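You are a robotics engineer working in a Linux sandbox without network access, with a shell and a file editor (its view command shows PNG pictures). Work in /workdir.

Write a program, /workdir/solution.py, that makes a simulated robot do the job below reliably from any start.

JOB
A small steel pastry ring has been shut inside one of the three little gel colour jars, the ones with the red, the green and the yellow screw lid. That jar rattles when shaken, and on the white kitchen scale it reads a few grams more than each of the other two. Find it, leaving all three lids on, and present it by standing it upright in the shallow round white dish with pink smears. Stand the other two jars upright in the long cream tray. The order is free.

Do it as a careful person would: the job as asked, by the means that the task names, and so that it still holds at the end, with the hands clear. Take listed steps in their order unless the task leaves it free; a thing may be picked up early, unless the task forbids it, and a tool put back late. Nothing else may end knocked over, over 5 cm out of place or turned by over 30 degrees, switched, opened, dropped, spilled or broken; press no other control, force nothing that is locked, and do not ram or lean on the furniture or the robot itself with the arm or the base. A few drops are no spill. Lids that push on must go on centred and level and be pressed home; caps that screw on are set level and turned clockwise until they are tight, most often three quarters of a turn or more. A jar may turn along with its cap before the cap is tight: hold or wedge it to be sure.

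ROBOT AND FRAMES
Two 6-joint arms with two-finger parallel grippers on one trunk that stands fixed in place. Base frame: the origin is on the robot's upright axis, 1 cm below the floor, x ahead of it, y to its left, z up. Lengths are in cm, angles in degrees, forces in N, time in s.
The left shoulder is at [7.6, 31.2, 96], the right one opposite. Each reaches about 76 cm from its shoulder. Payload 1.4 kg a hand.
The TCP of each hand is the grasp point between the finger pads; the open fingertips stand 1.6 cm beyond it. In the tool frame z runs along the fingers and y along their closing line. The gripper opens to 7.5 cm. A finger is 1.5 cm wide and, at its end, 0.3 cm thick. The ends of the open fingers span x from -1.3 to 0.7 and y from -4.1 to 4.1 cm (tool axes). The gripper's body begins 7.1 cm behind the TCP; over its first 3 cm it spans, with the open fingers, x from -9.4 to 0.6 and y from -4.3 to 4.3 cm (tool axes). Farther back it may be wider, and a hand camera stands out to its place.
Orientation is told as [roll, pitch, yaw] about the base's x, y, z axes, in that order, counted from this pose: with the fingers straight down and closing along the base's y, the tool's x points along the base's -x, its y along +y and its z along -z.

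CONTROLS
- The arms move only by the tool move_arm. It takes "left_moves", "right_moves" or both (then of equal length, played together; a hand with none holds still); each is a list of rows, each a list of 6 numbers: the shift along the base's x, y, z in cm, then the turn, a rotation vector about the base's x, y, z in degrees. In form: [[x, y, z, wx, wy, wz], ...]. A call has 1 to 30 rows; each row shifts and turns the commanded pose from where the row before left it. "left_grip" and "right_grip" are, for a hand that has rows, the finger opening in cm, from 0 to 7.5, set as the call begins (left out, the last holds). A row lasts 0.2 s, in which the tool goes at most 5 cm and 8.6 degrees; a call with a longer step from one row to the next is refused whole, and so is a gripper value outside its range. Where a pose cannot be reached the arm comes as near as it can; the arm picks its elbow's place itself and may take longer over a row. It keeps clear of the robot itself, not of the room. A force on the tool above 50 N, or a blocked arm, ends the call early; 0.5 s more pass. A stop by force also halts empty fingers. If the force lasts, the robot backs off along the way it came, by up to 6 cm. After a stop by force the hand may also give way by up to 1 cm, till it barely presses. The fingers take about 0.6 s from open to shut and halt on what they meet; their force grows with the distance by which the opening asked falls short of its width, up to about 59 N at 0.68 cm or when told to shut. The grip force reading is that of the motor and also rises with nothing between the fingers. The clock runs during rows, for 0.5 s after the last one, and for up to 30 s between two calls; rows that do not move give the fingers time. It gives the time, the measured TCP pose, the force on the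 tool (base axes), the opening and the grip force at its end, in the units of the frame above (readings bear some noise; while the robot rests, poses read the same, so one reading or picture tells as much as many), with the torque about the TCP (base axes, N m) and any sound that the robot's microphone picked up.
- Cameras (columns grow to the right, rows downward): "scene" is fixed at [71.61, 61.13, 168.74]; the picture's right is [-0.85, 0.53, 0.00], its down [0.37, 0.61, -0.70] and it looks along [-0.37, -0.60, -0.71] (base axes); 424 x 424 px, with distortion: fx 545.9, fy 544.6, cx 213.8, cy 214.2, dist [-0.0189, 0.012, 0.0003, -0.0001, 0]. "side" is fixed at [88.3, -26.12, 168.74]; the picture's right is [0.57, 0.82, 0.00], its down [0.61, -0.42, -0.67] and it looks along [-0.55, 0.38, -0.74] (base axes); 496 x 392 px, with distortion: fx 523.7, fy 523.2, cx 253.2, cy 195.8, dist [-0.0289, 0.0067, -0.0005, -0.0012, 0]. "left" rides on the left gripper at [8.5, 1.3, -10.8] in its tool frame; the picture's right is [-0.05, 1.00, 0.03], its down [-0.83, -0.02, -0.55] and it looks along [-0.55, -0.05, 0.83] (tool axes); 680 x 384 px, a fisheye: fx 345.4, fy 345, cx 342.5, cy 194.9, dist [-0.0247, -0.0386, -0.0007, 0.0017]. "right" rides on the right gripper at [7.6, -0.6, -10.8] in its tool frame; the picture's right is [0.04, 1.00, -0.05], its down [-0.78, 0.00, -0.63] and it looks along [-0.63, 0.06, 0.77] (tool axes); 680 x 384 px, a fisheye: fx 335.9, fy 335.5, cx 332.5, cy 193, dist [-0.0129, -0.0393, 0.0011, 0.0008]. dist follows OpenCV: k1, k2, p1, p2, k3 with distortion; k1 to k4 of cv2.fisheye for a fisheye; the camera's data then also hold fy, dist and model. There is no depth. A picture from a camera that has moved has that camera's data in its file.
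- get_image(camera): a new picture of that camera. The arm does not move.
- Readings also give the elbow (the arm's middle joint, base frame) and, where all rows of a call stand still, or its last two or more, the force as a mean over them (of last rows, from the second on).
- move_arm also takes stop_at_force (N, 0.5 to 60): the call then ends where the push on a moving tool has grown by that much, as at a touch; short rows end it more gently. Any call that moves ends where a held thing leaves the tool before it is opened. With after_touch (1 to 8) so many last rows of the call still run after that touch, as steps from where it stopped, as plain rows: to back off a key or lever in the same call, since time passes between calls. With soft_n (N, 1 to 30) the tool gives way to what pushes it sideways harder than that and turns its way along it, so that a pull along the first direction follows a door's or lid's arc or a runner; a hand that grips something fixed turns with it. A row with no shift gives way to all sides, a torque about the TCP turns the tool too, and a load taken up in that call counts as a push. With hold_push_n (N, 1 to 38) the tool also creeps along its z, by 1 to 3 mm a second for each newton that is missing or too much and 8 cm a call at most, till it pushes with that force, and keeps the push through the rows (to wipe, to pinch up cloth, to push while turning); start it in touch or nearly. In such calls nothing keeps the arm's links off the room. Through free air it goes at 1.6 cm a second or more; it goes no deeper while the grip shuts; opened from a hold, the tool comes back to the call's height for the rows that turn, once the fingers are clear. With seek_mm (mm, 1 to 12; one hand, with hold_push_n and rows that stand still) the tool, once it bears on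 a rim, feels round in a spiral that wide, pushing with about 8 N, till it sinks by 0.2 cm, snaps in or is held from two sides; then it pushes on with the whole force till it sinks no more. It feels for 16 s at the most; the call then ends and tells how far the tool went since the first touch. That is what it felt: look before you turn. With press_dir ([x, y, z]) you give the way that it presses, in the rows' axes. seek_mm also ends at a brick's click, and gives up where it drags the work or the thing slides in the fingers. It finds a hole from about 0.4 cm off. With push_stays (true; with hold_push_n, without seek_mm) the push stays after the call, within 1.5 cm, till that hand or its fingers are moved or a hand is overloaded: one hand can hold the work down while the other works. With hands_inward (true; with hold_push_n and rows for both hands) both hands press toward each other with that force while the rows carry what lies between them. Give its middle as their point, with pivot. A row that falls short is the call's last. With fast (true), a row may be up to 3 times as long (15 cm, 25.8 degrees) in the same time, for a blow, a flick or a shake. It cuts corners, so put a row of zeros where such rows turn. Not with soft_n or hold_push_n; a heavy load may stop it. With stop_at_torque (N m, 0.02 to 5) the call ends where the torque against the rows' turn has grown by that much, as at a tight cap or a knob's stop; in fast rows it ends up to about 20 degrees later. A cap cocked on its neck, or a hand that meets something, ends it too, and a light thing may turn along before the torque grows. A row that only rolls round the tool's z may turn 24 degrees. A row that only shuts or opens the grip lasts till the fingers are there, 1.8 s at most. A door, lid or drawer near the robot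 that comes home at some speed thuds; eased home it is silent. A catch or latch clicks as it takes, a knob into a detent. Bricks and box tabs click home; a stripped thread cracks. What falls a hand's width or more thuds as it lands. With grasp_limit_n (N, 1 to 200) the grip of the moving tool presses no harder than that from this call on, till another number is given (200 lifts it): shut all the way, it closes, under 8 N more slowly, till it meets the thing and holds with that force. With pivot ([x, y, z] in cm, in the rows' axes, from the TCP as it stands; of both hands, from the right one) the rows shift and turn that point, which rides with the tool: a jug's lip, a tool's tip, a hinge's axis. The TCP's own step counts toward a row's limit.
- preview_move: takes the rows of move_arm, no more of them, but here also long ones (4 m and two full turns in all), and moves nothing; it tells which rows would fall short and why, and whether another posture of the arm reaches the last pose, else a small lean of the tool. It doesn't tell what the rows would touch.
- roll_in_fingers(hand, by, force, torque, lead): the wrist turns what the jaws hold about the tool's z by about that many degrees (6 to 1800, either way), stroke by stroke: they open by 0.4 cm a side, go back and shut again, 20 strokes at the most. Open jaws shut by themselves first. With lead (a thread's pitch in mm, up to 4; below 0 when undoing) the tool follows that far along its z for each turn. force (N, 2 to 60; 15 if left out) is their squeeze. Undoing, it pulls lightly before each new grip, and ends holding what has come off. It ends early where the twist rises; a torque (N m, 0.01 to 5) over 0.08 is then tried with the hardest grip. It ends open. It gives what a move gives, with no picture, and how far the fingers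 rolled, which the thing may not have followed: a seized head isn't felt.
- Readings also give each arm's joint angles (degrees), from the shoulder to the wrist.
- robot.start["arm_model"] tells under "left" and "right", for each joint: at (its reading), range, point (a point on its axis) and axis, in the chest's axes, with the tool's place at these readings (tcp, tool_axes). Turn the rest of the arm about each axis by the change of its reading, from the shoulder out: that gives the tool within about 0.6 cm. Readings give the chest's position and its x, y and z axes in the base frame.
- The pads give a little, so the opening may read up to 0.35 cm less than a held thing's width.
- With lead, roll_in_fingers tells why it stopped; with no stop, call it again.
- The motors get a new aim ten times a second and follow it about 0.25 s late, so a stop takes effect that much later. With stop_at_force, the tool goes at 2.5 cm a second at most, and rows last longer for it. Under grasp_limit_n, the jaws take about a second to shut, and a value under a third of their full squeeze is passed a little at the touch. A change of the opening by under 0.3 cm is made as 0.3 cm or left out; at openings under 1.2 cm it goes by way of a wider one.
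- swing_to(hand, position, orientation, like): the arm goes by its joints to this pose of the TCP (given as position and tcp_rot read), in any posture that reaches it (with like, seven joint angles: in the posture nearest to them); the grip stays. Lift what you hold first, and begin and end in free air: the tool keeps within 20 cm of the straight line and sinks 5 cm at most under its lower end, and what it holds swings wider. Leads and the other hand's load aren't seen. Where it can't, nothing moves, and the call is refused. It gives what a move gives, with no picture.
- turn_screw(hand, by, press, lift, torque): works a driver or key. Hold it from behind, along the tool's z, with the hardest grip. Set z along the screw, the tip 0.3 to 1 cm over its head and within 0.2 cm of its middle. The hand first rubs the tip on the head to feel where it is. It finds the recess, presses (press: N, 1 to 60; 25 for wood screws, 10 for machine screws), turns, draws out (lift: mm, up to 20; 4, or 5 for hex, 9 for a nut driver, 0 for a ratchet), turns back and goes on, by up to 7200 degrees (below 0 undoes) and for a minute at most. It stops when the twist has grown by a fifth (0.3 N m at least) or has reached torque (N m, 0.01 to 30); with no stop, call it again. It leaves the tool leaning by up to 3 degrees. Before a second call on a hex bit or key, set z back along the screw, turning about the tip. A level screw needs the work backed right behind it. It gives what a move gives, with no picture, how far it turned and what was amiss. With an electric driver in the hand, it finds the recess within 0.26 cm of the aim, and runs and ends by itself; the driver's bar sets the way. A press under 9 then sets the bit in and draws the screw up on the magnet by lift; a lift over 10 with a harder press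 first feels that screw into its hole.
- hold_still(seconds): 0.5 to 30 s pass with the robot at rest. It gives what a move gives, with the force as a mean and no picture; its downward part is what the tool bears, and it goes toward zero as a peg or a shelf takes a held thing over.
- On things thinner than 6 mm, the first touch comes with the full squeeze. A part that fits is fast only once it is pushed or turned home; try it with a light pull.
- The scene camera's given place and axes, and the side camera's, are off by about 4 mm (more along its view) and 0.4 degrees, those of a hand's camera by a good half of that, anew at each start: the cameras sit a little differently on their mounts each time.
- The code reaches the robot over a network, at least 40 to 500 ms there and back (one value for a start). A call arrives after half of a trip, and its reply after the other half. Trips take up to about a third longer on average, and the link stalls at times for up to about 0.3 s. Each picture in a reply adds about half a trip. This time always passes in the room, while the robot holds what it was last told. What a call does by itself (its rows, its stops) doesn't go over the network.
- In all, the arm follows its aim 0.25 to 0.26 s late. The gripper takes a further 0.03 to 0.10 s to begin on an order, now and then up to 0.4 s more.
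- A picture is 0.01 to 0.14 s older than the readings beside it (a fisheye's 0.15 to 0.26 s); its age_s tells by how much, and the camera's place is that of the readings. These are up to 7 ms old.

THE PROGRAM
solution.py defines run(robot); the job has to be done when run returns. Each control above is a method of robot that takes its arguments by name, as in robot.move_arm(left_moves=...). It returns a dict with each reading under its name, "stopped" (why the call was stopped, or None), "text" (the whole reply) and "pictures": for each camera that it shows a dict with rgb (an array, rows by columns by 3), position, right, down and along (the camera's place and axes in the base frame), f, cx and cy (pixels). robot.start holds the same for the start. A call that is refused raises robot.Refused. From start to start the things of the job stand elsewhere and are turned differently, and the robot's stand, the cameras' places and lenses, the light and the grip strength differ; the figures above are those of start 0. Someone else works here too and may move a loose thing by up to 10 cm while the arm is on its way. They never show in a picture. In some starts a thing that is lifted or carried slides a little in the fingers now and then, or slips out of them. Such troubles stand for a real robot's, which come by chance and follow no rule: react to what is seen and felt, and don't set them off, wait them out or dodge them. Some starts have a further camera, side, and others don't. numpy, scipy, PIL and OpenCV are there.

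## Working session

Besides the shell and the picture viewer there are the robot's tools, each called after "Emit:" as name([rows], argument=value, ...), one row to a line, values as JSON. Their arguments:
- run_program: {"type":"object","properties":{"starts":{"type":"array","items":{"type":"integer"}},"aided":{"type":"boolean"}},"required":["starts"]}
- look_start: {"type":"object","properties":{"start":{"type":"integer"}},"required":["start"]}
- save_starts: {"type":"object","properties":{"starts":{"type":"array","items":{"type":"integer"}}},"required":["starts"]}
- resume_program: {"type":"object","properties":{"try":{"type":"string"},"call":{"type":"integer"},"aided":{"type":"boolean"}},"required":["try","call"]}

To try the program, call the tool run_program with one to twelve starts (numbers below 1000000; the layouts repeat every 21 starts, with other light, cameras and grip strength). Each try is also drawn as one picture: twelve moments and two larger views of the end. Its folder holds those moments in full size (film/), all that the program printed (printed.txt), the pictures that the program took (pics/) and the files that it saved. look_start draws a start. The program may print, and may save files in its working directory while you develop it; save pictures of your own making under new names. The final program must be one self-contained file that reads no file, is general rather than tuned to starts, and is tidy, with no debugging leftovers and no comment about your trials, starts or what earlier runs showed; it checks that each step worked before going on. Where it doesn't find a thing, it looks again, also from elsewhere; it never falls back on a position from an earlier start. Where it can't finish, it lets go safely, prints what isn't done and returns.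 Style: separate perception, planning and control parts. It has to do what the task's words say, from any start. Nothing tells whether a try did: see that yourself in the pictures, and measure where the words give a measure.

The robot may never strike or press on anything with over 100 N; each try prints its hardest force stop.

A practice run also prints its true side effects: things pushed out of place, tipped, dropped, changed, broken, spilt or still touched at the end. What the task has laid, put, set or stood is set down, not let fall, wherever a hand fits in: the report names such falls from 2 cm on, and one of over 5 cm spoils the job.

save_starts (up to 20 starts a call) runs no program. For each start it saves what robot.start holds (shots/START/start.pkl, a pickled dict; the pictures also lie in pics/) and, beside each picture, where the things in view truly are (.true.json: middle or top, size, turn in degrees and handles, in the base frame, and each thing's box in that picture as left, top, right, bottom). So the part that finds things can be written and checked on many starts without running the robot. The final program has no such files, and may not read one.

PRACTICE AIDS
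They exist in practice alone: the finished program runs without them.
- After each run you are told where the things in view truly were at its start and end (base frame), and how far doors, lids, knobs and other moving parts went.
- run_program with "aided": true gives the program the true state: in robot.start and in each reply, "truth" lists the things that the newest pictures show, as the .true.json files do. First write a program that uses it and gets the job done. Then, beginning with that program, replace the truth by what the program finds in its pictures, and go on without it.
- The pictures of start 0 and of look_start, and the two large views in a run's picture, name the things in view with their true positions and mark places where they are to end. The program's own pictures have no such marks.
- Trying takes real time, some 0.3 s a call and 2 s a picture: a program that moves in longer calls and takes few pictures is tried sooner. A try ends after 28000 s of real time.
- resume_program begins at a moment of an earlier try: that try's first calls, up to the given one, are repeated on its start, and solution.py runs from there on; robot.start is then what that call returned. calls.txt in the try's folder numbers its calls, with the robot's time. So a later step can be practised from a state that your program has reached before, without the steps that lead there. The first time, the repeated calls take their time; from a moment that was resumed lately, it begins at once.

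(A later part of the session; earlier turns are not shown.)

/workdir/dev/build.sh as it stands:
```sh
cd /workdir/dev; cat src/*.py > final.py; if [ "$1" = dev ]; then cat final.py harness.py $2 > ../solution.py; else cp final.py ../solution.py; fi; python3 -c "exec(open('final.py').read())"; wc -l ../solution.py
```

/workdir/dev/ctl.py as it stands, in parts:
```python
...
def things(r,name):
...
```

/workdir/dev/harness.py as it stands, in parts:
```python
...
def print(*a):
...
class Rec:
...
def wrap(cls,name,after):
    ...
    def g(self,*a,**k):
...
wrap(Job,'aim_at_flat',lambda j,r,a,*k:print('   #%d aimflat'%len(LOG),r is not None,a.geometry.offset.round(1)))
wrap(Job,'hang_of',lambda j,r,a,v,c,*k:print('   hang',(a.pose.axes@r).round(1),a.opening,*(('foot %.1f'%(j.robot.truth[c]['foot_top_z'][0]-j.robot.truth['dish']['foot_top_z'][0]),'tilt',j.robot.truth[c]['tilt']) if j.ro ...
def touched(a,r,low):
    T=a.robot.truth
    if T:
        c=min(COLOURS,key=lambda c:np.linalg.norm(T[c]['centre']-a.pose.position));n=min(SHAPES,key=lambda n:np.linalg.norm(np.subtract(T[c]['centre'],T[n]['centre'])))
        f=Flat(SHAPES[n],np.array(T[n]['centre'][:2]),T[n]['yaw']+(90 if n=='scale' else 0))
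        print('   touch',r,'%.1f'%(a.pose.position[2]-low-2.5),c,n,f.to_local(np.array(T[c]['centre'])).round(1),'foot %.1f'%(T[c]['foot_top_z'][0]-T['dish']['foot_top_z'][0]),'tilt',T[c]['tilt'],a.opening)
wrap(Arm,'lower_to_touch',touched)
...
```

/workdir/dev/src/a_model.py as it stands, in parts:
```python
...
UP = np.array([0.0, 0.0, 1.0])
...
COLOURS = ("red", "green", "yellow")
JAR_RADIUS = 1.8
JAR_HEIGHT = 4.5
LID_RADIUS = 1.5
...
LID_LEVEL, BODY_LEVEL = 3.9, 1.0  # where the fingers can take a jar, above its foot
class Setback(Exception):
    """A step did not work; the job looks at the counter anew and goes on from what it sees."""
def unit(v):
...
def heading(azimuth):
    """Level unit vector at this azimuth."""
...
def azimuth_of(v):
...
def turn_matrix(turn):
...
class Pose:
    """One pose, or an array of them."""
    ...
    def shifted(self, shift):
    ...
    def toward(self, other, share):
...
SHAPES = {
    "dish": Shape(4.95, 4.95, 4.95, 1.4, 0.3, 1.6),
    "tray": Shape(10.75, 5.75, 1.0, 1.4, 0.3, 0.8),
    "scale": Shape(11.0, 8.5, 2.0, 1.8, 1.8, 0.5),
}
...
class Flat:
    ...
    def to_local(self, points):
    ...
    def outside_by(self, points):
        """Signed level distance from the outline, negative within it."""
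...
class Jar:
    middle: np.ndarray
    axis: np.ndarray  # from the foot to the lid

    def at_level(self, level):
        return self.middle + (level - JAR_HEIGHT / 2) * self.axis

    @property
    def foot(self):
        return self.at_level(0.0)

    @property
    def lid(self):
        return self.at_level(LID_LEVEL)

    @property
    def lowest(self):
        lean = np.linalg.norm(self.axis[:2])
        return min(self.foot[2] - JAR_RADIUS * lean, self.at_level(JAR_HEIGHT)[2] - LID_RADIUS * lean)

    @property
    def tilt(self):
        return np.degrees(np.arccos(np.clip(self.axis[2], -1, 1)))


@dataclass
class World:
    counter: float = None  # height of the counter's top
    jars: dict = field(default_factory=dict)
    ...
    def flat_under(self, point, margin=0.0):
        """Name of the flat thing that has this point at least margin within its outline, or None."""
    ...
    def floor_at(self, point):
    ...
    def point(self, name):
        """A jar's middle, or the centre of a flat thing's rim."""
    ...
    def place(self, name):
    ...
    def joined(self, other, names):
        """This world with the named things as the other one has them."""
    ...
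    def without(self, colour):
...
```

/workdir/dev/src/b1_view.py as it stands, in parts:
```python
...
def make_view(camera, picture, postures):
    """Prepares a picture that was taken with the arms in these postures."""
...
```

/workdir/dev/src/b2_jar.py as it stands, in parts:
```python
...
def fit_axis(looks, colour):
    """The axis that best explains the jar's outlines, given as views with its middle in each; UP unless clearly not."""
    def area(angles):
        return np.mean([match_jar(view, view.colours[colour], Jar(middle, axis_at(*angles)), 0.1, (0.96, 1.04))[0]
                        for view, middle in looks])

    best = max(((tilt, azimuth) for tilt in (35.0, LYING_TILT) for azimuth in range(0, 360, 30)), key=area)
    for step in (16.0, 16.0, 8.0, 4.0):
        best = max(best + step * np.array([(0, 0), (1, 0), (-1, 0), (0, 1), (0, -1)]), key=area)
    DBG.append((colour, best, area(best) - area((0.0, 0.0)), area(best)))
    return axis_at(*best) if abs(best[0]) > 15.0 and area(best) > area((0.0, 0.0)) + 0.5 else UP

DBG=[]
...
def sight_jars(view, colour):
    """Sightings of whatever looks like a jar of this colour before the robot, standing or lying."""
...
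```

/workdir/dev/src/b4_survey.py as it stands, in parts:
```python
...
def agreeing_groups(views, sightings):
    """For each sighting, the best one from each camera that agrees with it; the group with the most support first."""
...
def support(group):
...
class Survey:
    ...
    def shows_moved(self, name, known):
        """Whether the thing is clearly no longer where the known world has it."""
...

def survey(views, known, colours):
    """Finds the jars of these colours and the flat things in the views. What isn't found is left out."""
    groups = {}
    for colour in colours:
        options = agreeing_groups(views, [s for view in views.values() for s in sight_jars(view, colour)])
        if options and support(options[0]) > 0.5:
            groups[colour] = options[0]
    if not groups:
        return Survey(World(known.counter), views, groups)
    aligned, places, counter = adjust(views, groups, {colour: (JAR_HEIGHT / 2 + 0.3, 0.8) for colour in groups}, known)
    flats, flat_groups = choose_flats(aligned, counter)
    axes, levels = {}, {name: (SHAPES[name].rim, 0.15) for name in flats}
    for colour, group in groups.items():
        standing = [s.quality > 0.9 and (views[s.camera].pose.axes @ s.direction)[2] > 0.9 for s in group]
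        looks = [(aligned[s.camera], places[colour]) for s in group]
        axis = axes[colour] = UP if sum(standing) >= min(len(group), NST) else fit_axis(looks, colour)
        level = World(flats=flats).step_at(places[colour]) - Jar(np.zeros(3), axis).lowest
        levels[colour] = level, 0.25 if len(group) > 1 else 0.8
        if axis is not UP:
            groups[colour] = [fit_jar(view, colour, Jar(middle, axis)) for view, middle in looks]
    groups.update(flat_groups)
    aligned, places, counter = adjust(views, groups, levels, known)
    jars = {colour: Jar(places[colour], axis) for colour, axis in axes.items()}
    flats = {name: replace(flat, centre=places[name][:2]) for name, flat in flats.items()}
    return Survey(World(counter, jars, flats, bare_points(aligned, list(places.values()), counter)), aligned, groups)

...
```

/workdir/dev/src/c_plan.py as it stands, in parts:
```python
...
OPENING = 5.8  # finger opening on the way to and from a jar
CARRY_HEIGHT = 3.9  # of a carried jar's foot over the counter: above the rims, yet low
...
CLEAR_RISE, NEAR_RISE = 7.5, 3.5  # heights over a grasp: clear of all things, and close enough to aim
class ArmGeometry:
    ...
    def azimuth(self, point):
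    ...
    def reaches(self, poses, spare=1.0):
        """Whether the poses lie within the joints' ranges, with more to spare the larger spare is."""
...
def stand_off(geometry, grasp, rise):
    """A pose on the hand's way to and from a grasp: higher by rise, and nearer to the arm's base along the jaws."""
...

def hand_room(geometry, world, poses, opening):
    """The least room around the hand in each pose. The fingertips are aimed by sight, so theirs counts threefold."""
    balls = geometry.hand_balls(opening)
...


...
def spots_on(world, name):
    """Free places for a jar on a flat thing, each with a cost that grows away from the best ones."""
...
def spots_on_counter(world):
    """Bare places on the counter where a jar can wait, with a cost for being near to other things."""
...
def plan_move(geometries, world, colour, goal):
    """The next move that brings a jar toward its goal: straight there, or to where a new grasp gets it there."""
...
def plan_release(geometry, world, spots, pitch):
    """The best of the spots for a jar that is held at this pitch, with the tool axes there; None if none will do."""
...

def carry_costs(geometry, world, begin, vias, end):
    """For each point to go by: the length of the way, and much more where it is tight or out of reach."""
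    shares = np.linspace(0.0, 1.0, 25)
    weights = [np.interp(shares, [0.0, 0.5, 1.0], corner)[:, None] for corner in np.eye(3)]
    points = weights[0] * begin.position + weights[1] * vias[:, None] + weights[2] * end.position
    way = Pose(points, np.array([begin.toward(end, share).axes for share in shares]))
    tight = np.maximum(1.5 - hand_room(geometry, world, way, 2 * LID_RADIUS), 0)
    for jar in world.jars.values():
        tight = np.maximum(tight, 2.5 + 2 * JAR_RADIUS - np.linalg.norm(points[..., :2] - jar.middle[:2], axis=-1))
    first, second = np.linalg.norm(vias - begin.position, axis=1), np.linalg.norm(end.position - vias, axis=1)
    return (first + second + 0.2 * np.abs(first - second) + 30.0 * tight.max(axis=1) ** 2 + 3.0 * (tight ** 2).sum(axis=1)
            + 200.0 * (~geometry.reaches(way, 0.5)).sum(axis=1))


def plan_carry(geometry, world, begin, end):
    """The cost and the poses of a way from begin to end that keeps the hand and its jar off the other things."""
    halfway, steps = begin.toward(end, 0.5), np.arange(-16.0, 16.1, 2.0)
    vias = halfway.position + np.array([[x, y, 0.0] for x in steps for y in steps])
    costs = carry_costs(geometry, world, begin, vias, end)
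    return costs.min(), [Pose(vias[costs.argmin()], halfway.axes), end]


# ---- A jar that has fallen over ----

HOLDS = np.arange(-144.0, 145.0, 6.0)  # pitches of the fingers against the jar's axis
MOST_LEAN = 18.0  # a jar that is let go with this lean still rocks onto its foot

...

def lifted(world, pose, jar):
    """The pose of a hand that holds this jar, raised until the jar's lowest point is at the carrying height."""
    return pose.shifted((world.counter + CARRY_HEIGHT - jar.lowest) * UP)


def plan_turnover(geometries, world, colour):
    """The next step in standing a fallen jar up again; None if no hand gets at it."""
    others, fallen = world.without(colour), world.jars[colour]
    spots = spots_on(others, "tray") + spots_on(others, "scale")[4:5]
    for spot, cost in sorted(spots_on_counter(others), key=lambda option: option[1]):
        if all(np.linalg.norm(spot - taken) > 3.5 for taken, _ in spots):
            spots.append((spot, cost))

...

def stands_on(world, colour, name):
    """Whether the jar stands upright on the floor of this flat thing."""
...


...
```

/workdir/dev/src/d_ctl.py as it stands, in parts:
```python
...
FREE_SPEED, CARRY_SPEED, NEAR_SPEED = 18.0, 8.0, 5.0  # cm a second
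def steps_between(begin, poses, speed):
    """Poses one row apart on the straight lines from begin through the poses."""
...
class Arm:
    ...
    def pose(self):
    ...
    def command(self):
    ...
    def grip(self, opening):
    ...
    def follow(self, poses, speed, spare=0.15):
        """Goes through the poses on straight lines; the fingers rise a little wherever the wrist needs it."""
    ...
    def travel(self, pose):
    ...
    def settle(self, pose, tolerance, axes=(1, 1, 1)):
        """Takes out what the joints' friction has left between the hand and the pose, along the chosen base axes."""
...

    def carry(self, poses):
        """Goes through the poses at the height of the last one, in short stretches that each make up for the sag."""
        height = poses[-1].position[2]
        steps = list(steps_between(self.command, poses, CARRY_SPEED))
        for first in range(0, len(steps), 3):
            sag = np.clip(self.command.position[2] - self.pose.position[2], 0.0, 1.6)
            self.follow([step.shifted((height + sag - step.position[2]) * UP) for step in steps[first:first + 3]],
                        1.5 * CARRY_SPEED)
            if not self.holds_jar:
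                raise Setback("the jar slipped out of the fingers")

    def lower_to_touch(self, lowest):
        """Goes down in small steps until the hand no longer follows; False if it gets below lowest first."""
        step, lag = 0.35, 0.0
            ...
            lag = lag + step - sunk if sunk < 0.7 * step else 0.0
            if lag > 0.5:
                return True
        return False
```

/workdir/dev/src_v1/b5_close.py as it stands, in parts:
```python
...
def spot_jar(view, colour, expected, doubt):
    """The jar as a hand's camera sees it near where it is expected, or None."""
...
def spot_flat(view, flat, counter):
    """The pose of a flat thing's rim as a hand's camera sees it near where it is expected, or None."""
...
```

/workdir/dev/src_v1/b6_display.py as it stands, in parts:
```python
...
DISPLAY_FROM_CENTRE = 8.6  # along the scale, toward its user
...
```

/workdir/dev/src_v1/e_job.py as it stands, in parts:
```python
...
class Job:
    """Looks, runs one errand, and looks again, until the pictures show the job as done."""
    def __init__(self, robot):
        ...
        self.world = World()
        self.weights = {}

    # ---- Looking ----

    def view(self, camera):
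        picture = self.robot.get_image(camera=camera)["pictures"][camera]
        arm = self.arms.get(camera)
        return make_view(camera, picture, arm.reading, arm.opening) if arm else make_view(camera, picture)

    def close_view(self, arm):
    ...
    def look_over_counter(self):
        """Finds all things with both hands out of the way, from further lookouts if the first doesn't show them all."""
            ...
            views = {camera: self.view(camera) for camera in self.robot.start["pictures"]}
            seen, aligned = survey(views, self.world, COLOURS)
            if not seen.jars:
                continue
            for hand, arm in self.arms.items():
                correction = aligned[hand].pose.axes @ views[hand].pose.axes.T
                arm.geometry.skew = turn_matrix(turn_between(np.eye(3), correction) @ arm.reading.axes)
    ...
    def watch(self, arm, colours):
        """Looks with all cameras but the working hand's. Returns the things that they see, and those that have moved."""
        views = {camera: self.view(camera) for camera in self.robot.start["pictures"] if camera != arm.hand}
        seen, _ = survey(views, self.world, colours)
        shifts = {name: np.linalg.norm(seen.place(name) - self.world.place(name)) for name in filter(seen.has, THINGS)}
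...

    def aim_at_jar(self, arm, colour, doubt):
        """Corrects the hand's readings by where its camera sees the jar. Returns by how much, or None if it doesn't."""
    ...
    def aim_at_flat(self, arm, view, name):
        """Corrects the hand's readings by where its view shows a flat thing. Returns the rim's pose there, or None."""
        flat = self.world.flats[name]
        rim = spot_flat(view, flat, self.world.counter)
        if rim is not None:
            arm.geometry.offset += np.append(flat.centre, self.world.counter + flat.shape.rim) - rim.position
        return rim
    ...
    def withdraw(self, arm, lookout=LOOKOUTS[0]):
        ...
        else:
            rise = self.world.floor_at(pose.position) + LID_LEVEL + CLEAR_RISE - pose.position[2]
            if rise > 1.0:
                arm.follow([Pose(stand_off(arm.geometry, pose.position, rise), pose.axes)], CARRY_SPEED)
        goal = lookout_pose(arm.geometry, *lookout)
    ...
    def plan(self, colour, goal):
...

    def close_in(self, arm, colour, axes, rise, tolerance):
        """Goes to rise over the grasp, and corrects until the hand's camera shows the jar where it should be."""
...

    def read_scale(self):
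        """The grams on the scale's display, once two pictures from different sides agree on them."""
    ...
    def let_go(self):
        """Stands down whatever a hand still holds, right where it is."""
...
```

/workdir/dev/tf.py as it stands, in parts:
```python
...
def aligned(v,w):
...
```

View /workdir/dev/m0.png

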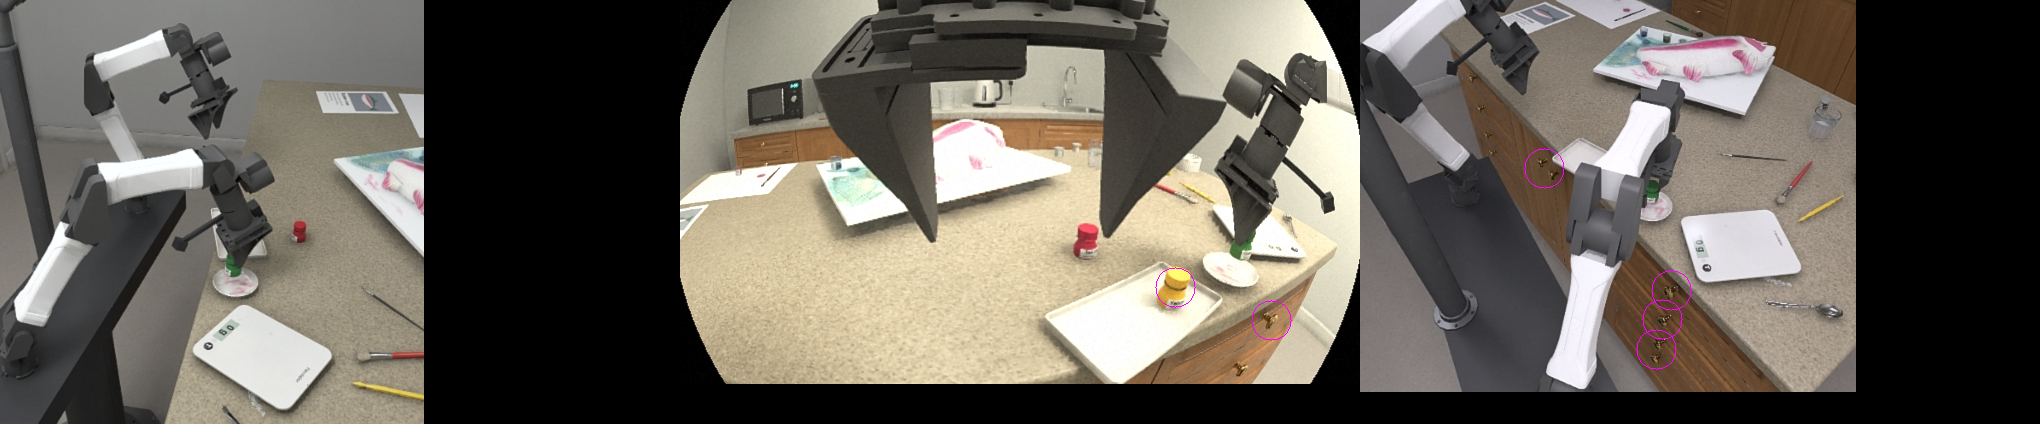

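```bash
cd /workdir/dev; python3 - <<'E'
s=open('src/b2_jar.py').read()
s=s.replace("    DBG.append((colour, best, area(best) - area((0.0, 0.0)), area(best)))\n","").replace("\nDBG=[]\n","\n\n").replace("area((0.0, 0.0)) + 0.5","area((0.0, 0.0)) + 0.6")
open('src/b2_jar.py','w').write(s)
s=open('src/b4_survey.py').read()
s=s.replace("\nNST=2\n","\n").replace("NST","2")
s=s.replace(s[s.index("def survey("):s.index("    if not groups:\n        return Survey")],'''def choose_jars(views, colours, counter):
    """The best supported sightings of each jar at about the counter's height; the jars tell it if it isn't known."""
    sightings = {colour: [s for view in views.values() for s in sight_jars(view, colour)] for colour in colours}
    if counter is None and any(sightings.values()):
        best = [s for found in sightings.values() if found for s in agreeing_groups(views, found)[0]]
        counter = np.median([s.place(views[s.camera])[2] for s in best]) - JAR_HEIGHT / 2
    groups = {}
    for colour, found in sightings.items():
        level = [s for s in found if abs(s.place(views[s.camera])[2] - counter - 3.0) < 2.5 + 0.1 * np.linalg.norm(s.point)]
        options = agreeing_groups(views, level)
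        if options and support(options[0]) > 0.5:
            groups[colour] = options[0]
    return groups


def survey(views, known, colours):
    """Finds the jars of these colours and the flat things in the views. What isn't found is left out."""
    groups = choose_jars(views, colours, known.counter)
''')
open('src/b4_survey.py','w').write(s)

s=open('src/c_plan.py').read()
s=s.replace(s[s.index("def carry_costs("):s.index("# ---- A jar that has fallen over")],'''def carry_costs(geometry, world, begin, vias, end):
    """For each point to go by: the way's length, and more where it is tight, near the counter's edge or out of reach."""
    shares = np.linspace(0.0, 1.0, 25)
    weights = [np.interp(shares, [0.0, 0.5, 1.0], corner)[:, None] for corner in np.eye(3)]
    points = weights[0] * begin.position + weights[1] * vias[:, None] + weights[2] * end.position
    way = Pose(points, np.array([begin.toward(end, share).axes for share in shares]))
    tight = np.maximum(1.5 - hand_room(geometry, world, way, 2 * LID_RADIUS), 0)
    for jar in world.jars.values():
        tight = np.maximum(tight, 2.5 + 2 * JAR_RADIUS - np.linalg.norm(points[..., :2] - jar.middle[:2], axis=-1))
    front_x, front_y = np.transpose(sorted((flat.centre for flat in world.flats.values()), key=lambda centre: centre[1]))
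    edgeward = np.maximum(np.interp(points[..., 1], front_y, front_x) - points[..., 0], 0)
    first, second = np.linalg.norm(vias - begin.position, axis=1), np.linalg.norm(end.position - vias, axis=1)
    return (first + second + 0.2 * np.abs(first - second) + 30.0 * tight.max(axis=1) ** 2
            + (3.0 * tight ** 2 + 0.4 * edgeward + 200.0 * ~geometry.reaches(way, 0.5)).sum(axis=1))


def plan_carry(geometry, world, begin, end):
    """The cost and the poses of a way from begin to end that keeps the hand and its jar off the other things."""
    halfway, steps = begin.toward(end, 0.5), np.arange(-16.0, 16.1, 2.0)
    rise = abs(end.position[2] - begin.position[2]) / 2
    vias = halfway.position + np.array([[x, y, rise] for x in steps for y in steps])
    costs = carry_costs(geometry, world, begin, vias, end)
    return costs.min(), [begin, Pose(vias[costs.argmin()], halfway.axes), end]


''')
s=s.replace('''def lifted(world, pose, jar):
    """The pose of a hand that holds this jar, raised until the jar's lowest point is at the carrying height."""
    return pose.shifted((world.counter + CARRY_HEIGHT - jar.lowest) * UP)


''','').replace('''def carry_costs(''','''def lifted(world, pose, jar):
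    """The pose of a hand that holds this jar, raised until the jar's lowest point is at the carrying height."""
    return pose.shifted((world.counter + CARRY_HEIGHT - jar.lowest) * UP)


def holding_at(held, axes, spot, height):
    """The hand's pose that has the held jar (given in tool axes) over spot, with its lowest point at this height."""
    jar = held.in_base(Pose(np.zeros(3), axes))
    return Pose(np.append(spot - jar.middle[:2], height - jar.lowest), axes)


def carry_costs(''')
s=s.replace(s[s.index("def stands_on("):],'''# ---- The order of the work ----

def stands_on(world, colour, name):
    """Whether the jar stands upright on the floor of this flat thing."""
    jar, flat = world.jars[colour], world.flats[name]
    return jar.upright and flat.outside_by(jar.middle) < -(flat.shape.wall + JAR_RADIUS - 0.4)


def heavy_jar(weights):
    """The colour of the jar with the ring, as far as the weights so far tell; else None."""
    ranked = sorted(weights, key=weights.get, reverse=True)
    lead = weights[ranked[0]] - weights[ranked[1]] if len(ranked) > 1 else 0
    return ranked[0] if lead >= (1 if len(ranked) == len(COLOURS) else 4) else None


def next_errand(world, weights):
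    """A jar's colour and what is next for it: "raise", "read", or a flat thing's name or None (the counter) to go to."""
    heavy, scale = heavy_jar(weights), world.flats["scale"]
    on = {name: [c for c in COLOURS if world.flats[name].outside_by(world.point(c)) < 1.0] for name in SHAPES}
    fallen = [colour for colour in COLOURS if not world.jars[colour].upright]
    unweighed = [colour for colour in COLOURS if colour not in weights]
    if fallen:
        return fallen[0], "raise"
    if len(on["scale"]) == 1 and on["scale"][0] in unweighed:
        colour = on["scale"][0]
        off_display = abs(scale.to_local(world.point(colour))[0]) < DISPLAY_FROM_CENTRE - 3.5
        return colour, "read" if stands_on(world, colour, "scale") and off_display else "scale"
    if heavy and not stands_on(world, heavy, "dish"):
        intruders = [colour for colour in on["dish"] if colour != heavy]
        return (intruders[0], None) if intruders else (heavy, "dish")
    if on["scale"]:
        colour = max(on["scale"], key=lambda c: c in weights)
        return colour, "tray" if colour in weights else None
    if unweighed:
        return min(unweighed, key=lambda c: scale.outside_by(world.point(c))), "scale"
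    return next(((c, "tray") for c in COLOURS if c != heavy and not stands_on(world, c, "tray")), None)
''')
open('src/c_plan.py','w').write(s)

s=open('src/a_model.py').read()
s=s.replace('''    @property
    def foot(self):''','''    def in_tool(self, pose):
        return Jar((self.middle - pose.position) @ pose.axes, self.axis @ pose.axes)

    def in_base(self, pose):
        return Jar(pose.position + pose.axes @ self.middle, pose.axes @ self.axis)

    @property
    def foot(self):''')
s=s.replace('''np.clip(self.axis[2], -1, 1)))
''','''np.clip(self.axis[2], -1, 1)))

    @property
    def upright(self):
        return self.tilt < 10.0
''')
open('src/a_model.py','w').write(s)

s=open('src/d_ctl.py').read()
s=s.replace(s[s.index("    def carry("):s.index("            if not self.holds_jar:\n                raise Setback(\"the jar slipped")],'''    def carry(self, poses):
        """Goes from the first pose through the others, in short stretches that each make up for the arm's sag."""
        self.settle(poses[0], 0.4, axes=UP)
        steps = list(steps_between(poses[0], poses[1:], CARRY_SPEED))
        for first in range(0, len(steps), 3):
            sag = np.clip(self.command.position[2] - self.pose.position[2], 0.0, 1.6)
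            self.follow([step.shifted(sag * UP) for step in steps[first:first + 3]], 1.5 * CARRY_SPEED)
''')
s=s.replace('''            if lag > 0.5:
                return True''','''            if lag > 0.5:
                self.follow([self.command.shifted(step * UP)], NEAR_SPEED)
                return True''')
open('src/d_ctl.py','w').write(s)

s=open('src/e_job.py').read()
s=s.replace('''        arm = self.arms.get(camera)
        return make_view(camera, picture, arm.reading, arm.opening) if arm else make_view(camera, picture)
''','''        return make_view(camera, picture, {hand: arm.posture for hand, arm in self.arms.items()})
''')
s=s.replace("        self.weights = {}\n\n    # ---- Looking","        self.weights = {}\n        self.turned_back = False  # whether the last approach ended because something had moved\n\n    # ---- Looking")
s=s.replace('''            seen, aligned = survey(views, self.world, COLOURS)
''','''            result = survey(views, self.world, COLOURS)
            seen = result.world
''').replace("correction = aligned[hand].pose.axes","correction = result.views[hand].pose.axes")
s=s.replace(s[s.index("        seen, _ = survey("):s.index("    def aim_at_jar(")],'''        result, known = survey(views, self.world, colours), self.world
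        seen = [name for name in result.groups if np.linalg.norm(result.world.place(name) - known.place(name)) < 13.0]
        moved = [name for name in seen if result.shows_moved(name, known)]
        self.world = known.joined(result.world, moved)
        return seen, moved

''')
s=s.replace('''        flat = self.world.flats[name]
        rim = spot_flat(view, flat, self.world.counter)
        if rim is not None:
            arm.geometry.offset += np.append(flat.centre, self.world.counter + flat.shape.rim) - rim.position''','''        rim = spot_flat(view, self.world.flats[name], self.world.counter)
        if rim is not None:
            arm.geometry.offset += self.world.point(name) - rim.position''')
s=s.replace("arm.follow([Pose(stand_off(arm.geometry, pose.position, rise), pose.axes)], CARRY_SPEED)","arm.follow([stand_off(arm.geometry, pose, rise)], CARRY_SPEED)")
s=s.replace(s[s.index("    def close_in("):s.index("    def read_scale(")],'''    def approach(self, arm, colour, grasp):
        """Brings the open hand high over a grasp, and makes sure that nothing has moved meanwhile."""
        if abs(arm.opening - OPENING) > 0.5:
            arm.grip(OPENING)
        arm.travel(stand_off(arm.geometry, grasp, rise_to_clear(self.world, grasp)))
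        _, moved = self.watch(arm, COLOURS)
        self.turned_back = bool(moved) and not self.turned_back
        if self.turned_back:
            raise Setback("moved meanwhile: " + ", ".join(moved))
        self.aim_at_jar(arm, colour, 1.3)

    def close_in(self, arm, colour, goal, tolerance):
        """Goes to a pose near the jar, and corrects until the hand's camera shows the jar where it should be."""
        arm.follow([goal], NEAR_SPEED)
        for _ in range(3):
            correction = self.aim_at_jar(arm, colour, 0.8)
            if correction is None:
                raise Setback(f"the {colour} jar is not where it was")
            arm.settle(goal, tolerance)
            if correction < 0.5:
                return

    def pick(self, arm, colour, grasp):
        """Grasps the jar and lifts it. Returns it in tool axes."""
        jar = self.world.jars[colour]
        self.close_in(arm, colour, stand_off(arm.geometry, grasp, NEAR_RISE), 0.5)
        self.close_in(arm, colour, grasp, 0.15)
        arm.grip(0.0)
        if not arm.holds_jar:
            raise Setback(f"the fingers missed the {colour} jar")
        arm.follow([lifted(self.world, Pose(arm.pose.position, grasp.axes), jar)], NEAR_SPEED)
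        held = jar.in_tool(grasp)
        return self.see_held(arm, self.close_view(arm), colour, Jar(held.middle * [1, 0, 1], unit(held.axis * [1, 0, 1])))

    def see_held(self, arm, view, colour, held):
        """The held jar in tool axes, as the hand's view shows it now; it may have slid from where it was."""
        seen = spot_jar(view, colour, held.in_base(arm.pose), 0.5)
        return held if seen is None else seen.in_tool(arm.pose)

    def carry(self, arm, colour, held, axes, spot):
        begin = lifted(self.world, arm.pose, held.in_base(arm.pose))
        end = holding_at(held, axes, spot, self.world.counter + CARRY_HEIGHT)
        arm.carry(plan_carry(arm.geometry, self.world.without(colour), begin, end)[1])

    def set_down(self, arm, held, axes, spot, doubt):
        """Lowers the held jar onto spot, feeling for the floor from doubt above it on, and lets go."""
        resting = holding_at(held, axes, spot, self.world.floor_at(spot))
        above = resting.shifted(doubt * UP)
        arm.follow([resting.shifted((arm.command.position[2] - resting.position[2] - 0.3) * UP), above], NEAR_SPEED)
        arm.settle(above, 0.3, axes=(1, 1, 0))
        if not arm.lower_to_touch(resting.position[2] - doubt - 1.4):
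            raise Setback("the jar met nothing to stand on")
        arm.grip(OPENING)

    def deliver(self, arm, colour, held, move):
        """Stands the held jar on the move's goal, wherever that is by now; failing that, on the counter."""
        pitch, goal = np.degrees(np.arccos(-move.axes[2, 2])), move.goal
        others = [c for c in COLOURS if c != colour]
        self.watch(arm, others)
        for _ in range(4):
            world = self.world.without(colour)
            release = plan_release(arm.geometry, world, spots_on(world, goal), pitch) if goal else None
            if release is None:
                spots = [(spot, cost + np.linalg.norm(spot - move.spot)) for spot, cost in spots_on_counter(world)]
                goal, release = None, plan_release(arm.geometry, world, spots, pitch)
            spot, axes = release or (self.world.place(colour), move.axes)
            self.carry(arm, colour, held, axes, spot)
            seen, moved = self.watch(arm, others)
            view = self.close_view(arm)
            held = self.see_held(arm, view, colour, held)
            if not moved and (goal is None or self.aim_at_flat(arm, view, goal) or goal in seen):
                break
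            goal = goal if moved else None
        self.set_down(arm, held, axes, spot, 1.1)

    def shift_jar(self, colour, goal):
        """Makes one move that brings a standing jar to its goal, or nearer to it."""
        move = self.plan(colour, goal)
        arm = self.arms[move.hand]
        self.approach(arm, colour, Pose(self.world.jars[colour].lid, move.axes))
        move = self.plan(colour, goal)
        if move.hand == arm.hand:
            self.deliver(arm, colour, self.pick(arm, colour, Pose(self.world.jars[colour].lid, move.axes)), move)

    def raise_jar(self, colour):
        """Makes one move that stands a fallen jar up, or lays it so that the next move can."""
        turnover = plan_turnover(self.geometries, self.world, colour)
        if turnover is None:
            raise Setback(f"no hand gets at the fallen {colour} jar")
        arm, axes, spot = self.arms[turnover.hand], turnover.release.axes, turnover.placed.middle[:2]
        self.approach(arm, colour, turnover.grasp)
        held = self.pick(arm, colour, turnover.grasp)
        self.carry(arm, colour, held, axes, spot)
        view = self.close_view(arm)
        held = self.see_held(arm, view, colour, held)
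        self.aim_at_flat(arm, view, min(SHAPES, key=lambda name: self.world.flats[name].outside_by(spot)))
        self.set_down(arm, held, axes, spot, 1.8)

''')
s=s.replace("rise = self.world.floor_at(pose.position) + LID_LEVEL + CLEAR_RISE - pose.position[2]","rise = rise_to_clear(self.world, pose)")
open('src/e_job.py','w').write(s)
s=open('src/c_plan.py').read()
s=s.replace('''def hand_room(''','''def rise_to_clear(world, pose):
    return world.floor_at(pose.position) + LID_LEVEL + CLEAR_RISE - pose.position[2]


def hand_room(''')
open('src/c_plan.py','w').write(s)

s=open('harness.py').read()
s=s.replace("wrap(Job,'hang_of',lambda j,r,a,v,c,*k:print('   hang',(a.pose.axes@r).round(1),a.opening,","wrap(Job,'see_held',lambda j,r,a,v,c,h:print('   hang',(r.middle-h.middle).round(1),'unseen' if r is h else '',a.opening,")
s=s.replace("def touched(",'''_pt=plan_turnover
def desc(g,p):
    az=azimuth_of(np.cross(p.axes[:,1],UP));return 'sw %.0f p %.0f yz %.2f'%((az-g.azimuth(p.position)+180)%360-180,np.degrees(np.arctan2(p.axes[:,2]@heading(az),-p.axes[2,2])),p.axes[2,1])
def plan_turnover(G,w,c,*a):
    o=_pt(G,w,c,*a);j=w.jars[c]
    print('  TURN',c,j.middle.round(1),w.flat_under(j.middle),'tilt %.0f az %.0f'%(j.tilt,azimuth_of(j.axis)),*(('cost %.1f'%o.cost,o.hand,desc(G[o.hand],o.grasp),'->',desc(G[o.hand],o.release),'UP' if o.placed.upright else 'lie',o.placed.middle[:2].round(1),w.flat_under(o.placed.middle)) if o else ('None',)))
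    return o
def touched(''')
s=s.replace("print('   touch',r,'%.1f'%(a.pose.position[2]-low-2.5),c,n,","print('   touch',r,'%.1f'%(a.pose.position[2]-low-2.5),c,T[c]['centre'][:2],n,")
open('harness.py','w').write(s)
E
cat > topple.py <<'E'
# practice: lay jars down on purpose, then let the program stand them up
def topple(j,rng):
    w=j.world
    for n in range(200):
        c=COLOURS[rng.integers(3)];m=plan_move(j.geometries,w,c,None)
        if m is None: continue
        arm=j.arms[m.hand];g=arm.geometry;o=w.without(c)
        a,b=[(j.home[c],w.place('scale')),(w.place('scale'),w.place('tray')),(j.home[c],w.place('dish')),(j.home[c],w.place('tray'))][rng.choice([0,0,0,1,2,3])]
        p=a+(b-a)*rng.random()+rng.normal(0,1.5,2)
        if p[0]<43: continue
        grasp=Pose(w.jars[c].lid,m.axes);held=w.jars[c].in_tool(grasp)
        axes=turn_matrix(rng.uniform(-100,100)*UP)@turn_matrix(58*heading(rng.uniform(0,360)))@m.axes
        end=holding_at(held,axes,p,w.floor_at(p)+0.3)
        if min(np.linalg.norm(p-o.place(k)) for k in o.jars)<7: continue
        if not g.reaches(end,1.2) or hand_room(g,o,end,OPENING)<1.2: continue
        if plan_carry(g,o,lifted(w,grasp,w.jars[c]),holding_at(held,axes,p,w.counter+CARRY_HEIGHT))[0]>60: continue
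        print('TOPPLE',c,p.round(1))
        j.approach(arm,c,grasp);held=j.pick(arm,c,grasp);j.carry(arm,c,held,axes,p);j.set_down(arm,held,axes,p,1.8)
        return
def jobrun(j):
    rng=np.random.default_rng(int(j.robot.start['pictures']['scene']['f']*100));n=0;sb=0
    for k in range(16):
        try:
            j.let_go();j.look_over_counter()
            if not hasattr(j,'home'): j.home={c:j.world.place(c) for c in COLOURS}
            f=[c for c in COLOURS if not j.world.jars[c].upright]
            if f: j.raise_jar(f[0])
            elif n==3: break
            else: n+=1;topple(j,rng)
        except Setback as e:
            print('Setback',e);sb+=1
            if sb>3: break
Job.run=jobrun
E
sh build.sh dev topple.py
```

```text
1677 ../solution.py
```

Emit:
run_program(starts=[35,36,37,38], aided=true)

```text
start 35: the program ran to its end; ended at 417 s after 323 calls; force stops 0; side effects: none; picture: runs/015_start35/film.png
truly, at the start (base frame, cm): gel color jar middle [53.3, 14.9, 92.8], turned -85.0 degrees; pot tray top [41.8, 11.1, 91.0], turned 100.0 degrees; gel color jar middle [53.2, 1.7, 92.8], turned -103.0 degrees; gel color jar middle [55.5, -8.4, 92.8], turned -73.0 degrees; mixing dish middle [41.4, -6.9, 91.5], turned 84.0 degrees; kitchen scale tare button middle [45.7, -24.5, 92.6], slid to -0.0 (shut 0.0, open 0.2); kitchen scale middle [55.8, -25.9, 91.6], turned -131.0 degrees; teaspoon middle [57.6, -43.4, 91.4], turned -37.0 degrees; top supply cabinet drawer middle [60.6, -19.5, 77.9], slid to 0.0 (shut 0.0, open 47.5); jar lid middle [55.5, -8.4, 94.7], turned -73.0 degrees; jar lid middle [53.2, 1.7, 94.7], turned -103.0 degrees; second supply cabinet drawer middle [60.6, -19.5, 63.7], slid to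 0.0 (shut 0.0, open 47.5); pot tray middle [41.8, 11.1, 91.4], turned 100.0 degrees; wide brush middle [73.6, -14.0, 91.4], turned 96.0 degrees; jar lid middle [53.3, 14.9, 94.7], turned -85.0 degrees
truly, at the end (base frame, cm): gel color jar middle [43.5, 6.0, 93.2], turned 156.0 degrees; pot tray top [42.6, 10.9, 91.0], turned 101.0 degrees; gel color jar middle [53.2, 1.7, 92.8], turned -103.0 degrees; gel color jar middle [55.8, -10.4, 92.8], turned 48.0 degrees; mixing dish middle [41.4, -6.9, 91.5], turned 84.0 degrees; kitchen scale tare button middle [45.8, -24.5, 92.6], slid to -0.0 (shut 0.0, open 0.2); pot tray middle [42.6, 10.9, 91.4], turned 101.0 degrees; kitchen scale middle [55.9, -26.0, 91.6], turned -131.0 degrees; jar lid middle [43.5, 6.0, 95.1], turned 156.0 degrees; teaspoon middle [57.6, -43.4, 91.4], turned -37.0 degrees; jar lid middle [55.8, -10.4, 94.7], turned 48.0 degrees
truly, parts that move: kitchen scale tare button slides from 0 (shut) to 2 (open) mm: -0 at the start, -0 to -0 on the way, -0 at the end; top supply cabinet drawer slides from 0 (shut) to 475 (open) mm: 0 at the start, 0 to 0 on the way, 0 at the end; second supply cabinet drawer slides from 0 (shut) to 475 (open) mm: 0 at the start, 0 to 0 on the way, 0 at the end; right island cupboard door turns from 0 (shut) to 108 (open) degrees: 0 at the start, 0 to 0 on the way, 0 at the end

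start 36: the program ran to its end; ended at 144 s after 63 calls; force stops 0; side effects: gel red tipped; picture: runs/015_start36/film.png
truly, at the start (base frame, cm): gel color jar middle [65.9, -5.6, 93.0], turned -99.0 degrees; pot tray top [53.9, 17.9, 91.2], turned 99.0 degrees; gel color jar middle [67.9, 15.2, 93.0], turned -77.0 degrees; gel color jar middle [65.9, 3.7, 93.0], turned -94.0 degrees; mixing dish middle [52.4, -7.2, 91.6], turned 156.0 degrees; pot tray middle [53.9, 17.9, 91.6], turned 99.0 degrees; kitchen scale tare button middle [59.9, -31.5, 92.8], slid to -0.0 (shut 0.0, open 0.2); kitchen scale middle [66.7, -23.9, 91.8], turned -75.0 degrees; teaspoon middle [62.0, -47.3, 91.6], turned 8.0 degrees; jar lid middle [67.9, 15.2, 94.9], turned -77.0 degrees; top supply cabinet drawer middle [71.9, -18.8, 78.0], slid to 0.0 (shut 0.0, open 47.5); jar lid middle [65.9, -5.6, 94.9], turned -99.0 degrees; jar lid middle [65.9, 3.7, 94.9], turned -94.0 degrees; right island cupboard door middle [50.7, 24.1, 51.5], turned to 0.0 degrees (shut 0.0, open 108.0); second supply cabinet drawer middle [71.9, -18.8, 63.8], slid to 0.0 (shut 0.0, open 47.5); left island cupboard door middle [49.8, 52.9, 51.5], turned to 0.0 degrees (shut 0.0, open 108.0)
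truly, at the end (base frame, cm): gel color jar middle [72.8, -10.5, 92.6], turned 149.0 degrees; pot tray top [53.9, 17.9, 91.2], turned 99.0 degrees; gel color jar middle [67.9, 15.2, 93.0], turned -77.0 degrees; gel color jar middle [65.9, 3.7, 93.0], turned -94.0 degrees; mixing dish middle [52.4, -7.2, 91.6], turned 156.0 degrees; kitchen scale tare button middle [59.9, -31.5, 92.8], slid to -0.0 (shut 0.0, open 0.2); pot tray middle [53.9, 17.9, 91.6], turned 99.0 degrees; teaspoon middle [62.0, -47.3, 91.6], turned 8.0 degrees
truly, parts that move: kitchen scale tare button slides from 0 (shut) to 2 (open) mm: -0 at the start, -0 to -0 on the way, -0 at the end; top supply cabinet drawer slides from 0 (shut) to 475 (open) mm: 0 at the start, 0 to 0 on the way, 0 at the end; right island cupboard door turns from 0 (shut) to 108 (open) degrees: 0 at the start, 0 to 0 on the way, 0 at the end; second supply cabinet drawer slides from 0 (shut) to 475 (open) mm: 0 at the start, 0 to 0 on the way, 0 at the end; left island cupboard door turns from 0 (shut) to 108 (open) degrees: 0 at the start, 0 to 0 on the way, 0 at the end

start 37: the program ran to its end; ended at 506 s after 357 calls; force stops 0; side effects: none; picture: runs/015_start37/film.png
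truly, at the start (base frame, cm): gel color jar middle [50.8, -17.9, 92.0], turned -114.0 degrees; pot tray top [45.3, 5.4, 90.2], turned -104.0 degrees; gel color jar middle [52.6, -11.3, 92.0], turned -80.0 degrees; gel color jar middle [54.1, -1.6, 92.0], turned -98.0 degrees; mixing dish middle [38.1, -11.5, 90.6], turned 147.0 degrees; kitchen scale tare button middle [35.1, -45.2, 91.8], slid to -0.0 (shut 0.0, open 0.2); teaspoon middle [40.6, -53.6, 90.6], turned 7.0 degrees; kitchen scale middle [43.2, -39.0, 90.8], turned -85.0 degrees; pot tray middle [45.3, 5.4, 90.6], turned -104.0 degrees; jar lid middle [54.1, -1.6, 93.9], turned -98.0 degrees; jar lid middle [50.8, -17.9, 93.9], turned -114.0 degrees; top supply cabinet drawer middle [55.0, -32.4, 77.0], slid to 0.0 (shut 0.0, open 47.5)
truly, at the end (base frame, cm): gel color jar middle [48.2, -25.0, 92.0], turned -133.0 degrees; pot tray top [45.3, 5.4, 90.2], turned -104.0 degrees; gel color jar middle [52.6, -11.3, 92.0], turned -80.0 degrees; gel color jar middle [46.4, -17.3, 92.0], turned -105.0 degrees; mixing dish middle [38.0, -11.4, 90.6], turned 147.0 degrees; kitchen scale tare button middle [35.1, -45.2, 91.8], slid to -0.0 (shut 0.0, open 0.2); kitchen scale middle [43.2, -39.0, 90.8], turned -85.0 degrees; jar lid middle [48.2, -25.0, 93.9], turned -133.0 degrees; teaspoon middle [40.6, -53.6, 90.6], turned 7.0 degrees; jar lid middle [46.4, -17.3, 93.9], turned -105.0 degrees; jar lid middle [52.6, -11.3, 93.9], turned -80.0 degrees; pot tray middle [45.3, 5.4, 90.6], turned -104.0 degrees; wide brush middle [66.8, -30.5, 90.5], turned 80.0 degrees; top supply cabinet drawer middle [55.0, -32.4, 77.0], slid to 0.0 (shut 0.0, open 47.5)
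truly, parts that move: kitchen scale tare button slides from 0 (shut) to 2 (open) mm: -0 at the start, -0 to -0 on the way, -0 at the end; top supply cabinet drawer slides from 0 (shut) to 475 (open) mm: 0 at the start, 0 to 0 on the way, 0 at the end; second supply cabinet drawer slides from 0 (shut) to 475 (open) mm: 0 at the start, 0 to 0 on the way, 0 at the end

start 38: the program ran to its end; ended at 339 s after 190 calls; force stops 0; side effects: none; picture: runs/015_start38/film.png
truly, at the start (base frame, cm): gel color jar middle [53.8, -12.8, 91.4], turned -111.0 degrees; pot tray top [39.9, 20.3, 89.6], turned -106.0 degrees; gel color jar middle [54.7, 0.8, 91.4], turned -91.0 degrees; gel color jar middle [53.1, 9.1, 91.4], turned -94.0 degrees; mixing dish middle [42.4, -0.9, 90.0], turned -117.0 degrees; pot tray middle [39.9, 20.3, 90.0], turned -106.0 degrees; kitchen scale tare button middle [34.6, -24.8, 91.2], slid to -0.0 (shut 0.0, open 0.2); teaspoon middle [48.3, -48.3, 90.0], turned -67.0 degrees; kitchen scale middle [44.8, -25.9, 90.2], turned -129.0 degrees; jar lid middle [53.1, 9.1, 93.3], turned -94.0 degrees; jar lid middle [54.7, 0.8, 93.3], turned -91.0 degrees
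truly, at the end (base frame, cm): gel color jar middle [43.4, -26.6, 93.2], turned -167.0 degrees; pot tray top [39.9, 20.3, 89.6], turned -106.0 degrees; gel color jar middle [54.7, 0.8, 91.4], turned -91.0 degrees; gel color jar middle [38.9, 15.9, 91.8], turned -49.0 degrees; mixing dish middle [42.4, -0.9, 90.0], turned -117.0 degrees; kitchen scale tare button middle [34.4, -25.0, 91.2], slid to -0.0 (shut 0.0, open 0.2); jar lid middle [43.4, -26.6, 95.1], turned -167.0 degrees; jar lid middle [38.9, 15.9, 93.7], turned -49.0 degrees; kitchen scale middle [44.5, -26.0, 90.2], turned -128.0 degrees; pot tray middle [39.9, 20.3, 90.0], turned -106.0 degrees; teaspoon middle [48.3, -48.3, 90.0], turned -67.0 degrees
truly, parts that move: kitchen scale tare button slides from 0 (shut) to 2 (open) mm: -0 at the start, -0 to -0 on the way, -0 at the end; top supply cabinet drawer slides from 0 (shut) to 475 (open) mm: 0 at the start, 0 to 0 on the way, 0 at the end; second supply cabinet drawer slides from 0 (shut) to 475 (open) mm: 0 at the start, 0 to 0 on the way, 0 at the end; right island cupboard door turns from 0 (shut) to 108 (open) degrees: 0 at the start, 0 to 0 on the way, 0 at the end
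```

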